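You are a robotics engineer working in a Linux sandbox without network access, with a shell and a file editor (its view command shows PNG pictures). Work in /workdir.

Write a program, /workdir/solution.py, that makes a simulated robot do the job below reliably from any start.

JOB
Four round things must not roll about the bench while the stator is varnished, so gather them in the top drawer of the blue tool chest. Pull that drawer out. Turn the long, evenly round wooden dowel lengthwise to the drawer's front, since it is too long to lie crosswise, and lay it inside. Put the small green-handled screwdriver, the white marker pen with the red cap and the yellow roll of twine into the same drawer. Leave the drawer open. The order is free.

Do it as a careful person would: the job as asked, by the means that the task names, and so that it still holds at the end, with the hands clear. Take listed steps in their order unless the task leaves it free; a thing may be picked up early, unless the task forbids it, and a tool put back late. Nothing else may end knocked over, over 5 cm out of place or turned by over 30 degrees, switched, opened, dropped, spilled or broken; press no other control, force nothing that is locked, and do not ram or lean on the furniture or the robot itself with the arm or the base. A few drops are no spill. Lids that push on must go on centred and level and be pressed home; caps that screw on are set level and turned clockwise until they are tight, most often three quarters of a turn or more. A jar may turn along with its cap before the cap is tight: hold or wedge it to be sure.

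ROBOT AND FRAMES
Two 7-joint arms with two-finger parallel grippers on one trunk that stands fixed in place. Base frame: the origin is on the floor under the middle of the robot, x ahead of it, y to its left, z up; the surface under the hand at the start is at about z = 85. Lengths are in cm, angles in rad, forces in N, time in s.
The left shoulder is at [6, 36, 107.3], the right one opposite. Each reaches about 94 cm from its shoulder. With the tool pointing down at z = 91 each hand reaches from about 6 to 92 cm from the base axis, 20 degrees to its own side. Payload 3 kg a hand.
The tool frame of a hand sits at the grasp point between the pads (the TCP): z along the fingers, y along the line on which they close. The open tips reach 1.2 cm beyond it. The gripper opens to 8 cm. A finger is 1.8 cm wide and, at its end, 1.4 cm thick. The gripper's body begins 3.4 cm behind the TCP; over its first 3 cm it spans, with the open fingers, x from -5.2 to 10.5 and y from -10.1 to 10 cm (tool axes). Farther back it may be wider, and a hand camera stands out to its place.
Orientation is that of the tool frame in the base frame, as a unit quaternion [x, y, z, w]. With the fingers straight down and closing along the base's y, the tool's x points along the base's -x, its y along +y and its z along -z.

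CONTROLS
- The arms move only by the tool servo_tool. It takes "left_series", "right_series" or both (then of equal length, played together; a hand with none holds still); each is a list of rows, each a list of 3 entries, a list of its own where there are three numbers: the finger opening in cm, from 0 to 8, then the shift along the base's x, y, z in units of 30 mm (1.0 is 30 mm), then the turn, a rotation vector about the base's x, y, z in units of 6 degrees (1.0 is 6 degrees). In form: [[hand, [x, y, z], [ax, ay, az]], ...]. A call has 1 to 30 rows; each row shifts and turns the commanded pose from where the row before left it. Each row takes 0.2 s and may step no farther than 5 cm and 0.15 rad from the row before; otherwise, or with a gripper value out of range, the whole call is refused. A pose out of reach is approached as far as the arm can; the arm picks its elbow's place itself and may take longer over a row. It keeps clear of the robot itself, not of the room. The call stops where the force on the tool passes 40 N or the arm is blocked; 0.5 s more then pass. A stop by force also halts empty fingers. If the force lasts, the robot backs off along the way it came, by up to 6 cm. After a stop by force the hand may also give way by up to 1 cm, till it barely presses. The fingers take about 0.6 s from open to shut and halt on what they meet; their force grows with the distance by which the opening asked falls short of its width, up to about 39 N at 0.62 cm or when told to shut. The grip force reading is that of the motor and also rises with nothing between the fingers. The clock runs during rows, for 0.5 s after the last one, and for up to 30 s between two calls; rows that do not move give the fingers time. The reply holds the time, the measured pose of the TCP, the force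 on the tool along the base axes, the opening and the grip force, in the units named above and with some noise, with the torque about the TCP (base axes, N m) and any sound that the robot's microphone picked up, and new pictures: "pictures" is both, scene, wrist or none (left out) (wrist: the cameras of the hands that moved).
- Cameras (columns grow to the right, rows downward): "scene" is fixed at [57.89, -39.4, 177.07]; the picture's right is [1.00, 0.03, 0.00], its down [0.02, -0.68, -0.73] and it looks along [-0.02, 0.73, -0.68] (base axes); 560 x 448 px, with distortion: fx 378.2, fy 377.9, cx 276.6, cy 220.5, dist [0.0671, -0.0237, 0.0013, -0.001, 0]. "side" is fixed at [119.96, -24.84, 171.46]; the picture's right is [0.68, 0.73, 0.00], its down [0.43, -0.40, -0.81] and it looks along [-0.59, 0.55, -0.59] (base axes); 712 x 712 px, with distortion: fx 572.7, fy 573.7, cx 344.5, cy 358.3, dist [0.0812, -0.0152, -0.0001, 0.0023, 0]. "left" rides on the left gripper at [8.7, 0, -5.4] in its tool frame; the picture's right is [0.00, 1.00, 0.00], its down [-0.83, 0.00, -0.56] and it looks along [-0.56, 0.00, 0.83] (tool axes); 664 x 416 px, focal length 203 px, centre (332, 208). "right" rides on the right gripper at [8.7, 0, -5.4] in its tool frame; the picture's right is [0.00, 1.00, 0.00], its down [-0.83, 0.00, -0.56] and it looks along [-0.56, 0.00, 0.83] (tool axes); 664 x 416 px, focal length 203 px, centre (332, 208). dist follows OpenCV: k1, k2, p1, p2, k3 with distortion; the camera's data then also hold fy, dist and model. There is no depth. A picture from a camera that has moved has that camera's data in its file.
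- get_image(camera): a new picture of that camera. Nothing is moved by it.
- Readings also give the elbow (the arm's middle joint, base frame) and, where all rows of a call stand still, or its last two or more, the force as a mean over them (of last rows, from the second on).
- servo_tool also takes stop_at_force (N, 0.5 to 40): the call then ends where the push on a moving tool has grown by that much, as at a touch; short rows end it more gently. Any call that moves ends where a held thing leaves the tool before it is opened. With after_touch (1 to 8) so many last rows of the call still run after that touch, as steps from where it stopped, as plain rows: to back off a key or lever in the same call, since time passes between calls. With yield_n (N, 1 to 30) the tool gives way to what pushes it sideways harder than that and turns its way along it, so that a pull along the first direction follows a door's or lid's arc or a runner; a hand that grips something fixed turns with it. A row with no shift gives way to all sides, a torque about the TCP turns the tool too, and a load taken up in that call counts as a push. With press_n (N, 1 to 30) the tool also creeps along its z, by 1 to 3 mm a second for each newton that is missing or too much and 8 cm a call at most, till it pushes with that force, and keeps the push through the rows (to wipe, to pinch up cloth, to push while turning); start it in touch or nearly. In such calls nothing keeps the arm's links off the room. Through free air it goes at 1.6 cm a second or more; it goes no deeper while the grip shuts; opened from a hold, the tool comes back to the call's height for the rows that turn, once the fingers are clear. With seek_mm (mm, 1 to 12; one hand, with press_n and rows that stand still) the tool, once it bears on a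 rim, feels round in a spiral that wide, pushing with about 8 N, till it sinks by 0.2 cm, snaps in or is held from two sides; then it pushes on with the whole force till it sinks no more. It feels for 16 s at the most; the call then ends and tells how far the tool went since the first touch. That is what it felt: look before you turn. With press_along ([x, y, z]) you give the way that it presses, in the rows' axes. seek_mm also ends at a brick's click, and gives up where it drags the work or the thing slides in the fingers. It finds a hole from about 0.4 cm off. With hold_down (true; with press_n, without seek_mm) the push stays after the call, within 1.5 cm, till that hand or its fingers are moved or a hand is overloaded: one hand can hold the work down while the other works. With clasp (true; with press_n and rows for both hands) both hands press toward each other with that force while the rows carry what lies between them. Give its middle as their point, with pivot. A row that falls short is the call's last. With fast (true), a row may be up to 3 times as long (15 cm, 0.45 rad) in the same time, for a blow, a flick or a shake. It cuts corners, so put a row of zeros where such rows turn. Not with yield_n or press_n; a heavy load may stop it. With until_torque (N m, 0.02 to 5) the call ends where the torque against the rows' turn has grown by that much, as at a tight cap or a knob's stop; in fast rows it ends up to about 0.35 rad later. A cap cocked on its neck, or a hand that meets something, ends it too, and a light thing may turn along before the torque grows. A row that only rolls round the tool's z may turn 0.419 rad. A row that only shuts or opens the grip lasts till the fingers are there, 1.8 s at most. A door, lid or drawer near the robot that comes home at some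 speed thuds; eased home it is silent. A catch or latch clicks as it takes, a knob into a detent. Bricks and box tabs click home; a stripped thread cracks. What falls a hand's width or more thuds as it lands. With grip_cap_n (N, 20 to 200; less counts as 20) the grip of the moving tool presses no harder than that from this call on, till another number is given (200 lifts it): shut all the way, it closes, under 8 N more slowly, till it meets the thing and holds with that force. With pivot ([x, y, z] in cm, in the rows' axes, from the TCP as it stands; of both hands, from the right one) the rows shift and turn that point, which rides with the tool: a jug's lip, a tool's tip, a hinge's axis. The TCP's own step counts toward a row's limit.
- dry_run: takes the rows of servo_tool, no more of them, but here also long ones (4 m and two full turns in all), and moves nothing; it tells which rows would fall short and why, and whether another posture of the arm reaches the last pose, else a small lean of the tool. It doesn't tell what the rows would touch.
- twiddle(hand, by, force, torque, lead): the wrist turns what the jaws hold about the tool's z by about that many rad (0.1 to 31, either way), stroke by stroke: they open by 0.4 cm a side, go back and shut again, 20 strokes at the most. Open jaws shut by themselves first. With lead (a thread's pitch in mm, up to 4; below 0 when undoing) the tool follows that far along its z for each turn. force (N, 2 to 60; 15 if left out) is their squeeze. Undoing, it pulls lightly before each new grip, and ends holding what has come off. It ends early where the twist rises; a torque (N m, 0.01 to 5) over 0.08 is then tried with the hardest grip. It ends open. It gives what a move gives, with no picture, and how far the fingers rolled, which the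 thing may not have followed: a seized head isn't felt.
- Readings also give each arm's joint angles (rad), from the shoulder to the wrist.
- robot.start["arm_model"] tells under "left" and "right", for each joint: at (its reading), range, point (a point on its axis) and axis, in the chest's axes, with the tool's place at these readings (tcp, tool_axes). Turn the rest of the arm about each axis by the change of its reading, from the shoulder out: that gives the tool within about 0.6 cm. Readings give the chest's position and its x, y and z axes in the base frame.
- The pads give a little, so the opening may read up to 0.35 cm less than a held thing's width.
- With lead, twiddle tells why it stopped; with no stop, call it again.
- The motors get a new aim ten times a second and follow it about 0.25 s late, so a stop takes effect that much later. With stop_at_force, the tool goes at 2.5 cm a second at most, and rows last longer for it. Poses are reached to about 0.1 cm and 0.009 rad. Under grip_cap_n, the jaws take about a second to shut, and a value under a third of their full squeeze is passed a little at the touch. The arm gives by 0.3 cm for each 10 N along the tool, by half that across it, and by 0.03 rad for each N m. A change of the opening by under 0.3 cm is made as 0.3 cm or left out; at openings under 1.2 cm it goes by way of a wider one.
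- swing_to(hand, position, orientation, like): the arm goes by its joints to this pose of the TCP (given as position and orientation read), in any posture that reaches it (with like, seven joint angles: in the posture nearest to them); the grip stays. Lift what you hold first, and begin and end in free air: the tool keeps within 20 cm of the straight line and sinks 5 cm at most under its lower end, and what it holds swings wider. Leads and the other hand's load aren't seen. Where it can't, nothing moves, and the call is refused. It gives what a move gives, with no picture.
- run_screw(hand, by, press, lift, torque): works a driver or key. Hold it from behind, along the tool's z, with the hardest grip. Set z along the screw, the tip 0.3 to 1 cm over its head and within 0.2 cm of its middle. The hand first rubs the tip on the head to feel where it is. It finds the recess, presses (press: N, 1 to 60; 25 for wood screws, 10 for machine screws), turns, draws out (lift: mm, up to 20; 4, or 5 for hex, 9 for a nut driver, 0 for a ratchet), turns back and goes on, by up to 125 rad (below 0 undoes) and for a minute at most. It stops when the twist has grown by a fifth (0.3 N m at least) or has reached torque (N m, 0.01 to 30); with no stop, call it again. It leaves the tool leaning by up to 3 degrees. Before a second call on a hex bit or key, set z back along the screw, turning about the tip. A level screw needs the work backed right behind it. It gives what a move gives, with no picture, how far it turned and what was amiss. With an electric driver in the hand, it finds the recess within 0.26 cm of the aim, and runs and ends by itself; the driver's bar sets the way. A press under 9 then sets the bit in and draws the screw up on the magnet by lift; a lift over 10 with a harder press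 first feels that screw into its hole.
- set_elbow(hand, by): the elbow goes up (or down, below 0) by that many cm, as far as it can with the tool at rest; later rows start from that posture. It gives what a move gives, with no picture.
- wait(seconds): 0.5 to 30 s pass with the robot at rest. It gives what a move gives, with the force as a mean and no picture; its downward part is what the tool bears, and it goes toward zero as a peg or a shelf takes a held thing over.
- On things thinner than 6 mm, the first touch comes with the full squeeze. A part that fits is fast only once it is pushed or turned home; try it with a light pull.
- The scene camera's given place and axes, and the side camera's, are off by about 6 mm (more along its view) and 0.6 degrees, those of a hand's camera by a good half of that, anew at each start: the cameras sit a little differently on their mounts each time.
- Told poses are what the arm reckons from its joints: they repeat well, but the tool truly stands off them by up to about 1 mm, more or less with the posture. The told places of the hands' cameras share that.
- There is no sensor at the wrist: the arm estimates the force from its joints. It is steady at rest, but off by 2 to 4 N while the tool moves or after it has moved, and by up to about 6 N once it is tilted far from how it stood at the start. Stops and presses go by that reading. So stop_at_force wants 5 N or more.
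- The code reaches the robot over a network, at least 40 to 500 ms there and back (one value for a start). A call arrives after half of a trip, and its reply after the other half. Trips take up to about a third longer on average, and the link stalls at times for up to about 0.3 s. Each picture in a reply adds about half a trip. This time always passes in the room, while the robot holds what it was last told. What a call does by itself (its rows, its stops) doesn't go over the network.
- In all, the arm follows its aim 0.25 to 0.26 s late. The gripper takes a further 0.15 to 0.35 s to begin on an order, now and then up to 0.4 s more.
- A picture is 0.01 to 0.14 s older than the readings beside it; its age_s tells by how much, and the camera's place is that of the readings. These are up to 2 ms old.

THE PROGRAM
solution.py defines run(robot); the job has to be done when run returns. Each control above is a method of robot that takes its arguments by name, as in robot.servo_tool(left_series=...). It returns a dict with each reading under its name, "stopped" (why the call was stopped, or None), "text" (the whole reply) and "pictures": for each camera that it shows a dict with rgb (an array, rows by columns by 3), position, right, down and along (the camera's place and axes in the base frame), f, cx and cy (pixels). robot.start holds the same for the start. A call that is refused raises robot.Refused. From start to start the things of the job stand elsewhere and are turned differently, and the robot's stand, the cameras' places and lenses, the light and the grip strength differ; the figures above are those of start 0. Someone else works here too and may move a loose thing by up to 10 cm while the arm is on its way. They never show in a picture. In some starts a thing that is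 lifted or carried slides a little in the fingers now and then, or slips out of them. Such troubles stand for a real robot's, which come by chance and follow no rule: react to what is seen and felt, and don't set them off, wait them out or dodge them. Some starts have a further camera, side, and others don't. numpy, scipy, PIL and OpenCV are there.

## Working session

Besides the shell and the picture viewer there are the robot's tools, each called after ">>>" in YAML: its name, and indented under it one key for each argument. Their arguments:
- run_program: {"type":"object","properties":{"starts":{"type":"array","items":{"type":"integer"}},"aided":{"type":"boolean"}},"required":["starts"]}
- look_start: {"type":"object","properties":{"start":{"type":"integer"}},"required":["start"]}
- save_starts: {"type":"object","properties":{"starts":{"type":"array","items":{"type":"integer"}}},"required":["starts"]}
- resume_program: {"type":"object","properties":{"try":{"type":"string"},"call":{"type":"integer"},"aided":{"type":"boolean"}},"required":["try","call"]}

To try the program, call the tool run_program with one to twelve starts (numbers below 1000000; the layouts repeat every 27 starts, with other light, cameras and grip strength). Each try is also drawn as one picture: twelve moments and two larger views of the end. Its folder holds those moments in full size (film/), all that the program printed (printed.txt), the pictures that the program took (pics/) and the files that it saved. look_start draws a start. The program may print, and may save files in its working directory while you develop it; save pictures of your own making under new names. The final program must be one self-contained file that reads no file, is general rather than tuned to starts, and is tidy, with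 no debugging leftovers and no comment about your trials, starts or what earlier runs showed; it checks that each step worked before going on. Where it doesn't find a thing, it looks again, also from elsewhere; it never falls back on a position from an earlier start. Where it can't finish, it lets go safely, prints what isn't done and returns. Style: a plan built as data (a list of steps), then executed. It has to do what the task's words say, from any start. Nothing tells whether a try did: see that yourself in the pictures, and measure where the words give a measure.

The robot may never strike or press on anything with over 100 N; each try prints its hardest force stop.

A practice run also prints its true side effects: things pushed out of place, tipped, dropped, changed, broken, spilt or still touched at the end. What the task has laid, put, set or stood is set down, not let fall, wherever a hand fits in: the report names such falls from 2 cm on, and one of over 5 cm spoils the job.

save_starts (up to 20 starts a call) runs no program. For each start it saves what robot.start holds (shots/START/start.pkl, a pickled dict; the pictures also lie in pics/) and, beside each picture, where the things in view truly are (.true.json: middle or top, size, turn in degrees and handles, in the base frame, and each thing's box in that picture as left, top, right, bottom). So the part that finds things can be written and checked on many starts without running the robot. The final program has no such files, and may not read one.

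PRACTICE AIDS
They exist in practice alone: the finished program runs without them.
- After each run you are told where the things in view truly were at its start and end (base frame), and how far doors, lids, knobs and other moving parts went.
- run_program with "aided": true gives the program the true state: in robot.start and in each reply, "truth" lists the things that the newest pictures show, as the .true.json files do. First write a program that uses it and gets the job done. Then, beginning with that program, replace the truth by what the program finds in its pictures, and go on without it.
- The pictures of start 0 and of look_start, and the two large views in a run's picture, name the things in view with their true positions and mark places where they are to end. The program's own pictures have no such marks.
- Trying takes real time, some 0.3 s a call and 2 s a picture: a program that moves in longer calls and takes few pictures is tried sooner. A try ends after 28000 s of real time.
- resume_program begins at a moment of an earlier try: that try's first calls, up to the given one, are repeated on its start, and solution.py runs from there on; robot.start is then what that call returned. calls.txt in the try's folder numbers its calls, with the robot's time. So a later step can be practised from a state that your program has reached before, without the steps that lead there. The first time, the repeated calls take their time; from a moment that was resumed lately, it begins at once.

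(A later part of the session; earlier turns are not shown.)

```bash
cd /workdir; cat > summ.py <<'E'
import pickle, json, numpy as np, glob, os, cv2, sys
for i in range(40):
    s=pickle.load(open(f'shots/{i}/start.pkl','rb'))
    T={}
    for f in glob.glob(f'shots/{i}/pics/*.true.json'):
        for t in json.load(open(f))['things']: T[t['name']]=t
    print(i, list(s['pictures']), s['left_position'], s['right_position'], s['chest position'], s['pictures']['scene']['position'], s['pictures']['scene']['rgb'].shape)
    for n,t in T.items():
        print('    ',n,{k:v for k,v in t.items() if k not in('name','box','moves','now')})
E
python3 summ.py | head -170
```

```text
0 ['scene', 'right', 'left', 'side'] [31.72, 45.26, 133.2] [33.2, 5.14, 139.72] [-0.01, 0.01, 107.31] [ 57.89 -39.4  177.07] (448, 560, 3)
     top tool chest drawer {'centre': [74.8, 68.2, 108.0], 'handles': [[69.9, 60.0, 109.2]], 'axis': [-0.52, -0.86, 0.0], 'shut_open': [0.0, 17.5]}
     wooden dowel {'centre': [63.2, 31.5, 86.3], 'size': [24.9, 3.0, 2.7], 'yaw': 58.0, 'tilt': 16, 'foot_top_z': [84.6, 88.0]}
     small screwdriver {'centre': [55.9, 2.7, 86.1], 'size': [18.3, 2.1, 2.1], 'yaw': -179.0, 'tilt': 0, 'foot_top_z': [85.0, 87.1]}
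     marker pen {'centre': [41.4, 26.7, 85.9], 'size': [13.5, 2.0, 1.8], 'yaw': -136.0, 'tilt': 0, 'foot_top_z': [85.0, 86.8]}
     lacing twine roll {'centre': [66.9, 26.9, 87.7], 'size': [5.5, 5.5, 7.8], 'yaw': -116.0, 'tilt': 90, 'foot_top_z': [84.6, 90.8]}
1 ['scene', 'right', 'left', 'side'] [31.42, 40.97, 141.03] [33.4, 3.38, 140.72] [0.02, 0.01, 107.29] [149.08  37.17 223.34] (448, 560, 3)
     top tool chest drawer {'centre': [74.9, 68.2, 108.0], 'handles': [[69.9, 60.0, 109.2]], 'axis': [-0.52, -0.86, 0.0], 'shut_open': [0.0, 17.5]}
     wooden dowel {'centre': [63.3, 31.5, 86.3], 'size': [24.9, 3.0, 2.7], 'yaw': 58.0, 'tilt': 16, 'foot_top_z': [84.6, 88.0]}
     small screwdriver {'centre': [64.8, 10.3, 86.1], 'size': [18.3, 2.1, 2.1], 'yaw': 111.0, 'tilt': 0, 'foot_top_z': [85.0, 87.1]}
     marker pen {'centre': [43.5, 28.4, 85.9], 'size': [13.5, 2.0, 1.8], 'yaw': 69.0, 'tilt': 0, 'foot_top_z': [85.0, 86.8]}
     lacing twine roll {'centre': [66.9, 26.9, 87.7], 'size': [5.5, 5.5, 7.8], 'yaw': -116.0, 'tilt': 90, 'foot_top_z': [84.6, 90.8]}
2 ['scene', 'right', 'left', 'side'] [39.63, 48.74, 136.04] [40.54, 6.3, 130.03] [-0.0, -0.01, 107.29] [141.97  48.52 185.45] (448, 560, 3)
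     top tool chest drawer {'centre': [74.8, 68.2, 108.0], 'handles': [[69.9, 60.0, 109.2]], 'axis': [-0.52, -0.86, 0.0], 'shut_open': [0.0, 17.5]}
     wooden dowel {'centre': [63.2, 31.5, 86.3], 'size': [24.9, 3.0, 2.7], 'yaw': 58.0, 'tilt': 16, 'foot_top_z': [84.6, 88.0]}
     small screwdriver {'centre': [46.7, 11.7, 86.1], 'size': [18.3, 2.1, 2.1], 'yaw': 30.0, 'tilt': 0, 'foot_top_z': [85.0, 87.1]}
     marker pen {'centre': [45.0, 30.1, 85.9], 'size': [13.5, 2.0, 1.8], 'yaw': 180.0, 'tilt': 0, 'foot_top_z': [85.0, 86.8]}
     lacing twine roll {'centre': [66.9, 26.9, 87.7], 'size': [5.5, 5.5, 7.8], 'yaw': -116.0, 'tilt': 90, 'foot_top_z': [84.6, 90.8]}
     varnish tin {'centre': [49.9, -4.3, 91.5], 'size': [8.7, 8.7, 13.0], 'yaw': -90.0, 'tilt': 0, 'foot_top_z': [85.0, 98.0]}
3 ['scene', 'right', 'left', 'side'] [26.52, 40.63, 142.01] [33.15, 5.3, 132.72] [0.0, -0.0, 107.31] [ 77.49 116.26 197.26] (448, 560, 3)
     top tool chest drawer {'centre': [74.8, 73.2, 108.0], 'handles': [[69.9, 65.0, 109.2]], 'axis': [-0.52, -0.86, 0.0], 'shut_open': [0.0, 17.5]}
     wooden dowel {'centre': [63.2, 36.5, 86.3], 'size': [24.9, 3.0, 2.7], 'yaw': 58.0, 'tilt': 16, 'foot_top_z': [84.6, 88.0]}
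     small screwdriver {'centre': [40.0, 11.5, 86.1], 'size': [18.3, 2.1, 2.1], 'yaw': -87.0, 'tilt': 0, 'foot_top_z': [85.0, 87.1]}
     marker pen {'centre': [42.8, 27.6, 85.9], 'size': [13.5, 2.0, 1.8], 'yaw': 20.0, 'tilt': 0, 'foot_top_z': [85.0, 86.8]}
     lacing twine roll {'centre': [66.9, 31.9, 87.7], 'size': [5.5, 5.5, 7.8], 'yaw': -116.0, 'tilt': 90, 'foot_top_z': [84.6, 90.8]}
4 ['scene', 'right', 'left', 'side'] [26.88, 40.45, 133.76] [40.39, 7.38, 130.06] [0.01, 0.01, 107.3] [143.38   1.17 170.65] (448, 560, 3)
     top tool chest drawer {'centre': [74.9, 73.2, 108.0], 'handles': [[69.9, 65.0, 109.2]], 'axis': [-0.52, -0.86, 0.0], 'shut_open': [0.0, 17.5]}
     wooden dowel {'centre': [63.3, 36.5, 86.3], 'size': [24.9, 3.0, 2.7], 'yaw': 58.0, 'tilt': 16, 'foot_top_z': [84.6, 88.0]}
     small screwdriver {'centre': [49.2, 14.8, 86.1], 'size': [18.3, 2.1, 2.1], 'yaw': 49.0, 'tilt': 0, 'foot_top_z': [85.0, 87.1]}
     marker pen {'centre': [42.1, 34.2, 85.9], 'size': [13.5, 2.0, 1.8], 'yaw': 68.0, 'tilt': 0, 'foot_top_z': [85.0, 86.8]}
     lacing twine roll {'centre': [66.9, 31.9, 87.7], 'size': [5.5, 5.5, 7.8], 'yaw': -116.0, 'tilt': 90, 'foot_top_z': [84.6, 90.8]}
     varnish tin {'centre': [49.9, 0.6, 91.5], 'size': [8.7, 8.7, 13.0], 'yaw': -90.0, 'tilt': 0, 'foot_top_z': [85.0, 98.0]}
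5 ['scene', 'right', 'left', 'side'] [39.78, 47.76, 137.95] [40.62, 5.47, 133.36] [-0.0, 0.01, 107.29] [137.41  27.33 185.11] (448, 560, 3)
     top tool chest drawer {'centre': [69.9, 68.2, 108.0], 'handles': [[64.9, 60.0, 109.2]], 'axis': [-0.52, -0.86, 0.0], 'shut_open': [0.0, 17.5]}
     wooden dowel {'centre': [58.3, 31.5, 86.3], 'size': [24.9, 3.0, 2.7], 'yaw': 58.0, 'tilt': 16, 'foot_top_z': [84.6, 88.0]}
     small screwdriver {'centre': [52.2, 7.3, 86.1], 'size': [18.3, 2.1, 2.1], 'yaw': 0.0, 'tilt': 0, 'foot_top_z': [85.0, 87.1]}
     marker pen {'centre': [40.4, 16.1, 85.9], 'size': [13.5, 2.0, 1.8], 'yaw': -160.0, 'tilt': 0, 'foot_top_z': [85.0, 86.8]}
     lacing twine roll {'centre': [61.9, 26.9, 87.7], 'size': [5.5, 5.5, 7.8], 'yaw': -116.0, 'tilt': 90, 'foot_top_z': [84.6, 90.8]}
     varnish tin {'centre': [44.9, -4.4, 91.5], 'size': [8.7, 8.7, 13.0], 'yaw': -90.0, 'tilt': 0, 'foot_top_z': [85.0, 98.0]}
6 ['scene', 'right', 'left', 'side'] [40.77, 52.01, 142.15] [33.38, 3.83, 138.62] [-0.01, 0.02, 107.3] [109.23 -26.76 171.59] (448, 560, 3)
     top tool chest drawer {'centre': [74.9, 68.2, 108.0], 'handles': [[69.9, 60.0, 109.2]], 'axis': [-0.52, -0.86, 0.0], 'shut_open': [0.0, 17.5]}
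     wooden dowel {'centre': [63.3, 31.5, 86.3], 'size': [24.9, 3.0, 2.7], 'yaw': 58.0, 'tilt': 16, 'foot_top_z': [84.6, 88.0]}
     small screwdriver {'centre': [46.7, 19.6, 86.1], 'size': [18.3, 2.1, 2.1], 'yaw': 82.0, 'tilt': 0, 'foot_top_z': [85.0, 87.1]}
     marker pen {'centre': [61.0, 11.1, 85.9], 'size': [13.5, 2.0, 1.8], 'yaw': 54.0, 'tilt': 0, 'foot_top_z': [85.0, 86.8]}
     lacing twine roll {'centre': [66.9, 26.9, 87.7], 'size': [5.5, 5.5, 7.8], 'yaw': -116.0, 'tilt': 90, 'foot_top_z': [84.6, 90.8]}
7 ['scene', 'right', 'left', 'side'] [29.17, 44.46, 137.01] [33.39, 3.47, 140.78] [0.01, -0.0, 107.32] [ 98.73 110.87 182.77] (448, 560, 3)
     top tool chest drawer {'centre': [69.9, 68.2, 108.0], 'handles': [[64.9, 60.0, 109.2]], 'axis': [-0.52, -0.86, 0.0], 'shut_open': [0.0, 17.5]}
     wooden dowel {'centre': [58.3, 31.5, 86.3], 'size': [24.9, 3.0, 2.7], 'yaw': 58.0, 'tilt': 16, 'foot_top_z': [84.6, 88.0]}
     small screwdriver {'centre': [54.1, 9.4, 86.1], 'size': [18.3, 2.1, 2.1], 'yaw': 92.0, 'tilt': 0, 'foot_top_z': [85.0, 87.1]}
     marker pen {'centre': [38.4, 13.7, 85.9], 'size': [13.5, 2.0, 1.8], 'yaw': 109.0, 'tilt': 0, 'foot_top_z': [85.0, 86.8]}
     lacing twine roll {'centre': [61.9, 26.9, 87.7], 'size': [5.5, 5.5, 7.8], 'yaw': -116.0, 'tilt': 90, 'foot_top_z': [84.6, 90.8]}
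8 ['scene', 'right', 'left', 'side'] [22.43, 34.35, 143.07] [33.53, 2.02, 138.24] [0.01, 0.01, 107.29] [121.05  62.32 202.33] (448, 560, 3)
     top tool chest drawer {'centre': [69.8, 73.2, 108.0], 'handles': [[64.9, 65.0, 109.2]], 'axis': [-0.52, -0.86, 0.0], 'shut_open': [0.0, 17.5]}
     wooden dowel {'centre': [58.2, 36.5, 86.3], 'size': [24.9, 3.0, 2.7], 'yaw': 58.0, 'tilt': 16, 'foot_top_z': [84.6, 88.0]}
     small screwdriver {'centre': [39.3, 10.0, 86.1], 'size': [18.3, 2.1, 2.1], 'yaw': 16.0, 'tilt': 0, 'foot_top_z': [85.0, 87.1]}
     marker pen {'centre': [36.7, 26.5, 85.9], 'size': [13.5, 2.0, 1.8], 'yaw': 48.0, 'tilt': 0, 'foot_top_z': [85.0, 86.8]}
     lacing twine roll {'centre': [61.9, 31.9, 87.7], 'size': [5.5, 5.5, 7.8], 'yaw': -116.0, 'tilt': 90, 'foot_top_z': [84.6, 90.8]}
9 ['scene', 'right', 'left', 'side'] [40.7, 48.35, 142.35] [33.32, 4.27, 135.04] [0.01, 0.02, 107.31] [ 90.38 -37.04 168.86] (448, 560, 3)
     top tool chest drawer {'centre': [74.8, 68.2, 108.0], 'handles': [[69.9, 60.0, 109.2]], 'axis': [-0.52, -0.86, 0.0], 'shut_open': [0.0, 17.5]}
     wooden dowel {'centre': [63.2, 31.5, 86.3], 'size': [24.9, 3.0, 2.7], 'yaw': 58.0, 'tilt': 16, 'foot_top_z': [84.6, 88.0]}
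     small screwdriver {'centre': [58.7, 10.7, 86.1], 'size': [18.3, 2.1, 2.1], 'yaw': -133.0, 'tilt': 0, 'foot_top_z': [85.0, 87.1]}
     marker pen {'centre': [40.5, 24.8, 85.9], 'size': [13.5, 2.0, 1.8], 'yaw': -146.0, 'tilt': 0, 'foot_top_z': [85.0, 86.8]}
     lacing twine roll {'centre': [66.9, 26.9, 87.7], 'size': [5.5, 5.5, 7.8], 'yaw': -116.0, 'tilt': 90, 'foot_top_z': [84.6, 90.8]}
10 ['scene', 'right', 'left', 'side'] [37.33, 40.46, 137.9] [40.81, 4.32, 133.24] [-0.0, 0.01, 107.32] [120.42  91.88 185.47] (448, 560, 3)
     top tool chest drawer {'centre': [79.8, 63.2, 108.0], 'handles': [[74.9, 55.0, 109.2]], 'axis': [-0.52, -0.86, 0.0], 'shut_open': [0.0, 17.5]}
     wooden dowel {'centre': [68.2, 26.5, 86.3], 'size': [24.9, 3.0, 2.7], 'yaw': 58.0, 'tilt': 16, 'foot_top_z': [84.6, 88.0]}
     small screwdriver {'centre': [61.2, 4.2, 86.1], 'size': [18.3, 2.1, 2.1], 'yaw': -151.0, 'tilt': 0, 'foot_top_z': [85.0, 87.1]}
     marker pen {'centre': [44.4, 18.0, 85.9], 'size': [13.5, 2.0, 1.8], 'yaw': 135.0, 'tilt': 0, 'foot_top_z': [85.0, 86.8]}
     lacing twine roll {'centre': [71.9, 21.9, 87.7], 'size': [5.5, 5.5, 7.8], 'yaw': -116.0, 'tilt': 90, 'foot_top_z': [84.6, 90.8]}
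11 ['scene', 'right', 'left', 'side'] [30.61, 46.82, 135.28] [40.63, 5.95, 133.06] [0.01, 0.0, 107.29] [114.68   0.52 191.92] (448, 560, 3)
     top tool chest drawer {'centre': [74.8, 68.2, 108.0], 'handles': [[69.9, 60.0, 109.2]], 'axis': [-0.52, -0.86, 0.0], 'shut_open': [0.0, 17.5]}
     wooden dowel {'centre': [63.2, 31.5, 86.3], 'size': [24.9, 3.0, 2.7], 'yaw': 58.0, 'tilt': 16, 'foot_top_z': [84.6, 88.0]}
     small screwdriver {'centre': [64.4, 10.7, 86.1], 'size': [18.3, 2.1, 2.1], 'yaw': 58.0, 'tilt': 0, 'foot_top_z': [85.0, 87.1]}
     marker pen {'centre': [43.0, 21.7, 85.9], 'size': [13.5, 2.0, 1.8], 'yaw': -168.0, 'tilt': 0, 'foot_top_z': [85.0, 86.8]}
     lacing twine roll {'centre': [66.9, 26.9, 87.7], 'size': [5.5, 5.5, 7.8], 'yaw': -116.0, 'tilt': 90, 'foot_top_z': [84.6, 90.8]}
     varnish tin {'centre': [49.9, -4.3, 91.5], 'size': [8.7, 8.7, 13.0], 'yaw': -90.0, 'tilt': 0, 'foot_top_z': [85.0, 98.0]}
12 ['scene', 'right', 'left', 'side'] [42.75, 44.42, 133.99] [33.35, 3.99, 135.22] [-0.01, 0.01, 107.3] [145.83  65.   166.68] (448, 560, 3)
     top tool chest drawer {'centre': [69.9, 68.2, 108.0], 'handles': [[64.9, 60.0, 109.2]], 'axis': [-0.52, -0.86, 0.0], 'shut_open': [0.0, 17.5]}
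     wooden dowel {'centre': [58.3, 31.5, 86.3], 'size': [24.9, 3.0, 2.7], 'yaw': 58.0, 'tilt': 16, 'foot_top_z': [84.6, 88.0]}
     small screwdriver {'centre': [53.6, 6.2, 86.1], 'size': [18.3, 2.1, 2.1], 'yaw': -180.0, 'tilt': 0, 'foot_top_z': [85.0, 87.1]}
     marker pen {'centre': [36.6, 26.7, 85.9], 'size': [13.5, 2.0, 1.8], 'yaw': 139.0, 'tilt': 0, 'foot_top_z': [85.0, 86.8]}
     lacing twine roll {'centre': [61.9, 26.9, 87.7], 'size': [5.5, 5.5, 7.8], 'yaw': -116.0, 'tilt': 90, 'foot_top_z': [84.6, 90.8]}
13 ['scene', 'right', 'left', 'side'] [35.47, 44.9, 132.26] [40.97, 2.62, 134.32] [0.0, -0.01, 107.29] [137.58  42.75 179.13] (448, 560, 3)
     top tool chest drawer {'centre': [69.9, 73.2, 108.0], 'handles': [[64.9, 65.0, 109.2]], 'axis': [-0.52, -0.86, 0.0], 'shut_open': [0.0, 17.5]}
     wooden dowel {'centre': [58.3, 36.5, 86.3], 'size': [24.9, 3.0, 2.7], 'yaw': 58.0, 'tilt': 16, 'foot_top_z': [84.6, 88.0]}
     small screwdriver {'centre': [39.7, 17.8, 86.1], 'size': [18.3, 2.1, 2.1], 'yaw': -45.0, 'tilt': 0, 'foot_top_z': [85.0, 87.1]}
     marker pen {'centre': [34.0, 34.0, 85.9], 'size': [13.5, 2.0, 1.8], 'yaw': -102.0, 'tilt': 0, 'foot_top_z': [85.0, 86.8]}
     lacing twine roll {'centre': [61.9, 31.9, 87.7], 'size': [5.5, 5.5, 7.8], 'yaw': -116.0, 'tilt': 90, 'foot_top_z': [84.6, 90.8]}
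     varnish tin {'centre': [44.9, 0.6, 91.5], 'size': [8.7, 8.7, 13.0], 'yaw': -90.0, 'tilt': 0, 'foot_top_z': [85.0, 98.0]}
14 ['scene', 'right', 'left', 'side'] [40.96, 39.92, 139.33] [33.46, 2.7, 137.36] [-0.02, 0.0, 107.3] [138.56  74.64 183.94] (448, 560, 3)
     top tool chest drawer {'centre': [79.9, 63.2, 108.0], 'handles': [[74.9, 55.0, 109.2]], 'axis': [-0.52, -0.86, 0.0], 'shut_open': [0.0, 17.5]}
     wooden dowel {'centre': [68.3, 26.5, 86.3], 'size': [24.9, 3.0, 2.7], 'yaw': 58.0, 'tilt': 16, 'foot_top_z': [84.6, 88.0]}
     small screwdriver {'centre': [52.7, 1.2, 86.1], 'size': [18.3, 2.1, 2.1], 'yaw': -175.0, 'tilt': 0, 'foot_top_z': [85.0, 87.1]}
     marker pen {'centre': [49.1, 16.3, 85.9], 'size': [13.5, 2.0, 1.8], 'yaw': 173.0, 'tilt': 0, 'foot_top_z': [85.0, 86.8]}
     lacing twine roll {'centre': [71.9, 21.9, 87.7], 'size': [5.5, 5.5, 7.8], 'yaw': -116.0, 'tilt': 90, 'foot_top_z': [84.6, 90.8]}
15 ['scene', 'right', 'left', 'side'] [45.95, 49.46, 137.36] [33.29, 4.74, 141.19] [-0.01, 0.01, 107.3] [130.22  85.69 186.91] (448, 560, 3)
     top tool chest drawer {'centre': [74.8, 68.2, 108.0], 'handles': [[69.9, 60.0, 109.2]], 'axis': [-0.52, -0.86, 0.0], 'shut_open': [0.0, 17.5]}
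     wooden dowel {'centre': [63.2, 31.5, 86.3], 'size': [24.9, 3.0, 2.7], 'yaw': 58.0, 'tilt': 16, 'foot_top_z': [84.6, 88.0]}
     small screwdriver {'centre': [51.7, 10.0, 86.1], 'size': [18.3, 2.1, 2.1], 'yaw': 60.0, 'tilt': 0, 'foot_top_z': [85.0, 87.1]}
     marker pen {'centre': [42.2, 28.1, 85.9], 'size': [13.5, 2.0, 1.8], 'yaw': 36.0, 'tilt': 0, 'foot_top_z': [85.0, 86.8]}
     lacing twine roll {'centre': [66.9, 26.9, 87.7], 'size': [5.5, 5.5, 7.8], 'yaw': -116.0, 'tilt': 90, 'foot_top_z': [84.6, 90.8]}
16 ['scene', 'right', 'left', 'side'] [34.35, 39.18, 135.1] [40.89, 4.1, 132.46] [0.0, 0.01, 107.3] [ 95.2  107.68 191.37] (448, 560, 3)
     top tool chest drawer {'centre': [69.9, 68.2, 108.0], 'handles': [[64.9, 60.0, 109.2]], 'axis': [-0.52, -0.86, 0.0], 'shut_open': [0.0, 17.5]}
     wooden dowel {'centre': [58.3, 31.5, 86.3], 'size': [24.9, 3.0, 2.7], 'yaw': 58.0, 'tilt': 16, 'foot_top_z': [84.6, 88.0]}
     small screwdriver {'centre': [45.3, 7.1, 86.1], 'size': [18.3, 2.1, 2.1], 'yaw': -30.0, 'tilt': 0, 'foot_top_z': [85.0, 87.1]}
     marker pen {'centre': [33.7, 26.3, 85.9], 'size': [13.5, 2.0, 1.8], 'yaw': 63.0, 'tilt': 0, 'foot_top_z': [85.0, 86.8]}
     lacing twine roll {'centre': [61.9, 26.9, 87.7], 'size': [5.5, 5.5, 7.8], 'yaw': -116.0, 'tilt': 90, 'foot_top_z': [84.6, 90.8]}
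     varnish tin {'centre': [44.9, -4.4, 91.5], 'size': [8.7, 8.7, 13.0], 'yaw': -90.0, 'tilt': 0, 'foot_top_z': [85.0, 98.0]}
17 ['scene', 'right', 'left', 'side'] [44.49, 48.11, 132.24] [33.21, 4.8, 136.73] [-0.0, -0.01, 107.29] [130.09  76.84 191.36] (448, 560, 3)
     top tool chest drawer {'centre': [74.8, 68.2, 108.0], 'handles': [[69.9, 60.0, 109.2]], 'axis': [-0.52, -0.86, 0.0], 'shut_open': [0.0, 17.5]}
     wooden dowel {'centre': [63.2, 31.5, 86.3], 'size': [24.9, 3.0, 2.7], 'yaw': 58.0, 'tilt': 16, 'foot_top_z': [84.6, 88.0]}
     small screwdriver {'centre': [55.3, 7.8, 86.1], 'size': [18.3, 2.1, 2.1], 'yaw': 22.0, 'tilt': 0, 'foot_top_z': [85.0, 87.1]}
     marker pen {'centre': [48.1, 23.8, 85.9], 'size': [13.5, 2.0, 1.8], 'yaw': -120.0, 'tilt': 0, 'foot_top_z': [85.0, 86.8]}
     lacing twine roll {'centre': [66.9, 26.9, 87.7], 'size': [5.5, 5.5, 7.8], 'yaw': -116.0, 'tilt': 90, 'foot_top_z': [84.6, 90.8]}
18 ['scene', 'right', 'left', 'side'] [30.66, 46.45, 133.74] [40.92, 3.44, 132.33] [-0.0, -0.01, 107.29] [130.04  28.97 189.45] (448, 560, 3)
     top tool chest drawer {'centre': [69.9, 73.2, 108.0], 'handles': [[64.9, 65.0, 109.2]], 'axis': [-0.52, -0.86, 0.0], 'shut_open': [0.0, 17.5]}
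     wooden dowel {'centre': [58.3, 36.5, 86.3], 'size': [24.9, 3.0, 2.7], 'yaw': 58.0, 'tilt': 16, 'foot_top_z': [84.6, 88.0]}
     small screwdriver {'centre': [48.1, 13.8, 86.1], 'size': [18.3, 2.1, 2.1], 'yaw': 176.0, 'tilt': 0, 'foot_top_z': [85.0, 87.1]}
     marker pen {'centre': [36.6, 32.5, 85.9], 'size': [13.5, 2.0, 1.8], 'yaw': -170.0, 'tilt': 0, 'foot_top_z': [85.0, 86.8]}
     lacing twine roll {'centre': [61.9, 31.9, 87.7], 'size': [5.5, 5.5, 7.8], 'yaw': -116.0, 'tilt': 90, 'foot_top_z': [84.6, 90.8]}
     varnish tin {'centre': [44.9, 0.6, 91.5], 'size': [8.7, 8.7, 13.0], 'yaw': -90.0, 'tilt': 0, 'foot_top_z': [85.0, 98.0]}
19 ['scene', 'right', 'left', 'side'] [47.12, 49.41, 135.12] [33.53, 0.92, 140.29] [-0.01, 0.0, 107.3] [ 95.03 106.09 190.15] (448, 560, 3)
     top tool chest drawer {'centre': [74.9, 68.2, 108.0], 'handles': [[69.9, 60.0, 109.2]], 'axis': [-0.52, -0.86, 0.0], 'shut_open': [0.0, 17.5]}
     wooden dowel {'centre': [63.3, 31.5, 86.3], 'size': [24.9, 3.0, 2.7], 'yaw': 58.0, 'tilt': 16, 'foot_top_z': [84.6, 88.0]}
     small screwdriver {'centre': [63.3, 8.7, 86.1], 'size': [18.3, 2.1, 2.1], 'yaw': 104.0, 'tilt': 0, 'foot_top_z': [85.0, 87.1]}
     marker pen {'centre': [37.8, 26.8, 85.9], 'size': [13.5, 2.0, 1.8], 'yaw': -88.0, 'tilt': 0, 'foot_top_z': [85.0, 86.8]}
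     lacing twine roll {'centre': [66.9, 26.9, 87.7], 'size': [5.5, 5.5, 7.8], 'yaw': -116.0, 'tilt': 90, 'foot_top_z': [84.6, 90.8]}
20 ['scene', 'right', 'left', 'side'] [37.8, 45.49, 137.27] [33.29, 4.3, 136.65] [0.0, -0.01, 107.3] [119.38  42.45 192.41] (448, 560, 3)
     top tool chest drawer {'centre': [69.8, 68.2, 108.0], 'handles': [[64.9, 60.0, 109.2]], 'axis': [-0.52, -0.86, 0.0], 'shut_open': [0.0, 17.5]}
     wooden dowel {'centre': [58.2, 31.5, 86.3], 'size': [24.9, 3.0, 2.7], 'yaw': 58.0, 'tilt': 16, 'foot_top_z': [84.6, 88.0]}
     small screwdriver {'centre': [37.5, 21.7, 86.1], 'size': [18.3, 2.1, 2.1], 'yaw': -116.0, 'tilt': 0, 'foot_top_z': [85.0, 87.1]}
     marker pen {'centre': [54.3, 12.7, 85.9], 'size': [13.5, 2.0, 1.8], 'yaw': -60.0, 'tilt': 0, 'foot_top_z': [85.0, 86.8]}
     lacing twine roll {'centre': [61.9, 26.9, 87.7], 'size': [5.5, 5.5, 7.8], 'yaw': -116.0, 'tilt': 90, 'foot_top_z': [84.6, 90.8]}
21 ['scene', 'right', 'left', 'side'] [38.09, 38.61, 135.71] [48.15, -5.85, 134.3] [0.0, -0.01, 107.31] [151.5   54.28 181.72] (448, 560, 3)
     top tool chest drawer {'centre': [84.9, 58.2, 108.0], 'handles': [[79.9, 50.0, 109.2]], 'axis': [-0.52, -0.86, 0.0], 'shut_open': [0.0, 17.5]}
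     wooden dowel {'centre': [73.2, 21.5, 86.3], 'size': [24.9, 3.0, 2.7], 'yaw': 58.0, 'tilt': 16, 'foot_top_z': [84.6, 88.0]}
     small screwdriver {'centre': [58.7, -3.3, 86.1], 'size': [18.3, 2.1, 2.1], 'yaw': 154.0, 'tilt': 0, 'foot_top_z': [85.0, 87.1]}
     marker pen {'centre': [56.7, 10.8, 85.9], 'size': [13.5, 2.0, 1.8], 'yaw': 75.0, 'tilt': 0, 'foot_top_z': [85.0, 86.8]}
     lacing twine roll {'centre': [76.9, 16.9, 87.7], 'size': [5.5, 5.5, 7.8], 'yaw': -116.0, 'tilt': 90, 'foot_top_z': [84.6, 90.8]}
22 ['scene', 'right', 'left', 'side'] [26.61, 40.53, 136.69] [40.43, 7.09, 130.04] [0.01, 0.0, 107.29] [126.14 121.85 213.22] (448, 560, 3)
     top tool chest drawer {'centre': [74.9, 68.2, 108.0], 'handles': [[69.9, 60.0, 109.2]], 'axis': [-0.52, -0.86, 0.0], 'shut_open': [0.0, 17.5]}
     wooden dowel {'centre': [63.3, 31.5, 86.3], 'size': [24.9, 3.0, 2.7], 'yaw': 58.0, 'tilt': 16, 'foot_top_z': [84.6, 88.0]}
     small screwdriver {'centre': [44.3, 22.0, 86.1], 'size': [18.3, 2.1, 2.1], 'yaw': 102.0, 'tilt': 0, 'foot_top_z': [85.0, 87.1]}
     marker pen {'centre': [62.5, 14.3, 85.9], 'size': [13.5, 2.0, 1.8], 'yaw': -26.0, 'tilt': 0, 'foot_top_z': [85.0, 86.8]}
     lacing twine roll {'centre': [66.9, 26.9, 87.7], 'size': [5.5, 5.5, 7.8], 'yaw': -116.0, 'tilt': 90, 'foot_top_z': [84.6, 90.8]}
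     varnish tin {'centre': [49.9, -4.4, 91.5], 'size': [8.7, 8.7, 13.0], 'yaw': -90.0, 'tilt': 0, 'foot_top_z': [85.0, 98.0]}
23 ['scene', 'right', 'left', 'side'] [39.78, 49.25, 134.25] [33.25, 4.72, 134.88] [-0.0, 0.01, 107.3] [133.79   5.18 173.18] (448, 560, 3)
     top tool chest drawer {'centre': [69.8, 68.2, 108.0], 'handles': [[64.9, 60.0, 109.2]], 'axis': [-0.52, -0.86, 0.0], 'shut_open': [0.0, 17.5]}
     wooden dowel {'centre': [58.2, 31.5, 86.3], 'size': [24.9, 3.0, 2.7], 'yaw': 58.0, 'tilt': 16, 'foot_top_z': [84.6, 88.0]}
     small screwdriver {'centre': [48.0, 13.3, 86.1], 'size': [18.3, 2.1, 2.1], 'yaw': -18.0, 'tilt': 0, 'foot_top_z': [85.0, 87.1]}
     marker pen {'centre': [37.8, 26.6, 85.9], 'size': [13.5, 2.0, 1.8], 'yaw': 29.0, 'tilt': 0, 'foot_top_z': [85.0, 86.8]}
     lacing twine roll {'centre': [61.9, 26.9, 87.7], 'size': [5.5, 5.5, 7.8], 'yaw': -116.0, 'tilt': 90, 'foot_top_z': [84.6, 90.8]}
24 ['scene', 'right', 'left', 'side'] [40.89, 35.2, 136.25] [40.44, -6.93, 136.48] [0.0, -0.01, 107.3] [142.12  13.77 204.69] (448, 560, 3)
     top tool chest drawer {'centre': [84.9, 58.2, 108.0], 'handles': [[79.9, 50.0, 109.2]], 'axis': [-0.52, -0.86, 0.0], 'shut_open': [0.0, 17.5]}
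     wooden dowel {'centre': [73.2, 21.5, 86.3], 'size': [24.9, 3.0, 2.7], 'yaw': 58.0, 'tilt': 16, 'foot_top_z': [84.6, 88.0]}
     small screwdriver {'centre': [47.5, -20.4, 86.1], 'size': [18.3, 2.1, 2.1], 'yaw': 96.0, 'tilt': 0, 'foot_top_z': [85.0, 87.1]}
     marker pen {'centre': [52.2, 5.9, 85.9], 'size': [13.5, 2.0, 1.8], 'yaw': -24.0, 'tilt': 0, 'foot_top_z': [85.0, 86.8]}
     lacing twine roll {'centre': [76.9, 16.9, 87.7], 'size': [5.5, 5.5, 7.8], 'yaw': -116.0, 'tilt': 90, 'foot_top_z': [84.6, 90.8]}
25 ['scene', 'right', 'left', 'side'] [39.81, 51.53, 134.71] [33.6, 0.74, 139.06] [-0.0, -0.01, 107.3] [123.24  11.06 192.43] (448, 560, 3)
     top tool chest drawer {'centre': [69.8, 68.2, 108.0], 'handles': [[64.9, 60.0, 109.2]], 'axis': [-0.52, -0.86, 0.0], 'shut_open': [0.0, 17.5]}
     wooden dowel {'centre': [58.2, 31.5, 86.3], 'size': [24.9, 3.0, 2.7], 'yaw': 58.0, 'tilt': 16, 'foot_top_z': [84.6, 88.0]}
     small screwdriver {'centre': [54.5, 10.7, 86.1], 'size': [18.3, 2.1, 2.1], 'yaw': -59.0, 'tilt': 0, 'foot_top_z': [85.0, 87.1]}
     marker pen {'centre': [37.4, 17.6, 85.9], 'size': [13.5, 2.0, 1.8], 'yaw': -164.0, 'tilt': 0, 'foot_top_z': [85.0, 86.8]}
     lacing twine roll {'centre': [61.9, 26.9, 87.7], 'size': [5.5, 5.5, 7.8], 'yaw': -116.0, 'tilt': 90, 'foot_top_z': [84.6, 90.8]}
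26 ['scene', 'right', 'left', 'side'] [39.08, 45.88, 142.32] [40.93, 3.24, 133.62] [0.0, 0.0, 107.32] [123.81 117.56 219.69] (448, 560, 3)
     top tool chest drawer {'centre': [69.9, 73.2, 108.0], 'handles': [[64.9, 65.0, 109.2]], 'axis': [-0.52, -0.86, 0.0], 'shut_open': [0.0, 17.5]}
     wooden dowel {'centre': [58.3, 36.5, 86.3], 'size': [24.9, 3.0, 2.7], 'yaw': 58.0, 'tilt': 16, 'foot_top_z': [84.6, 88.0]}
     small screwdriver {'centre': [41.3, 13.3, 86.1], 'size': [18.3, 2.1, 2.1], 'yaw': -29.0, 'tilt': 0, 'foot_top_z': [85.0, 87.1]}
     marker pen {'centre': [35.9, 26.3, 85.9], 'size': [13.5, 2.0, 1.8], 'yaw': -155.0, 'tilt': 0, 'foot_top_z': [85.0, 86.8]}
     lacing twine roll {'centre': [61.9, 31.9, 87.7], 'size': [5.5, 5.5, 7.8], 'yaw': -116.0, 'tilt': 90, 'foot_top_z': [84.6, 90.8]}Traceback (most recent call last):
  File "/workdir/summ.py", line 9, in <module>
    print('    ',n,{k:v for k,v in t.items() if k not in('name','box','moves','now')})
    ~~~~~^^^^^^^^^^^^^^^^^^^^^^^^^^^^^^^^^^^^^^^^^^^^^^^^^^^^^^^^^^^^^^^^^^^^^^^^^^^^^
BrokenPipeError: [Errno 32] Broken pipe
```

```bash
cd /workdir; mkdir -p view; cat > mont.py <<'E'
import pickle, numpy as np, cv2, sys
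cam=sys.argv[1]; ids=list(map(int,sys.argv[3].split(','))); cols=int(sys.argv[4]) if len(sys.argv)>4 else 3
ims=[]
for i in ids:
    s=pickle.load(open(f'shots/{i}/start.pkl','rb'))
    if cam not in s['pictures']: continue
    im=s['pictures'][cam]['rgb'][:,:,::-1].copy()
    cv2.putText(im,str(i),(5,20),0,0.7,(0,255,255),2); ims.append(im)
H=max(i.shape[0] for i in ims);W=max(i.shape[1] for i in ims)
rows=(len(ims)+cols-1)//cols
M=np.zeros((rows*H,cols*W,3),np.uint8)
for k,im in enumerate(ims): M[k//cols*H:k//cols*H+im.shape[0],k%cols*W:k%cols*W+im.shape[1]]=im
cv2.imwrite(sys.argv[2],M)
E
python3 mont.py scene view/m0.png 0,1,2,3,4,5,6,7,8; python3 mont.py scene view/m1.png 9,10,11,12,13,14,15,16,17; python3 mont.py scene view/m2.png 18,19,20,21,22,23,24,25,26
```

```text
(no output)
```

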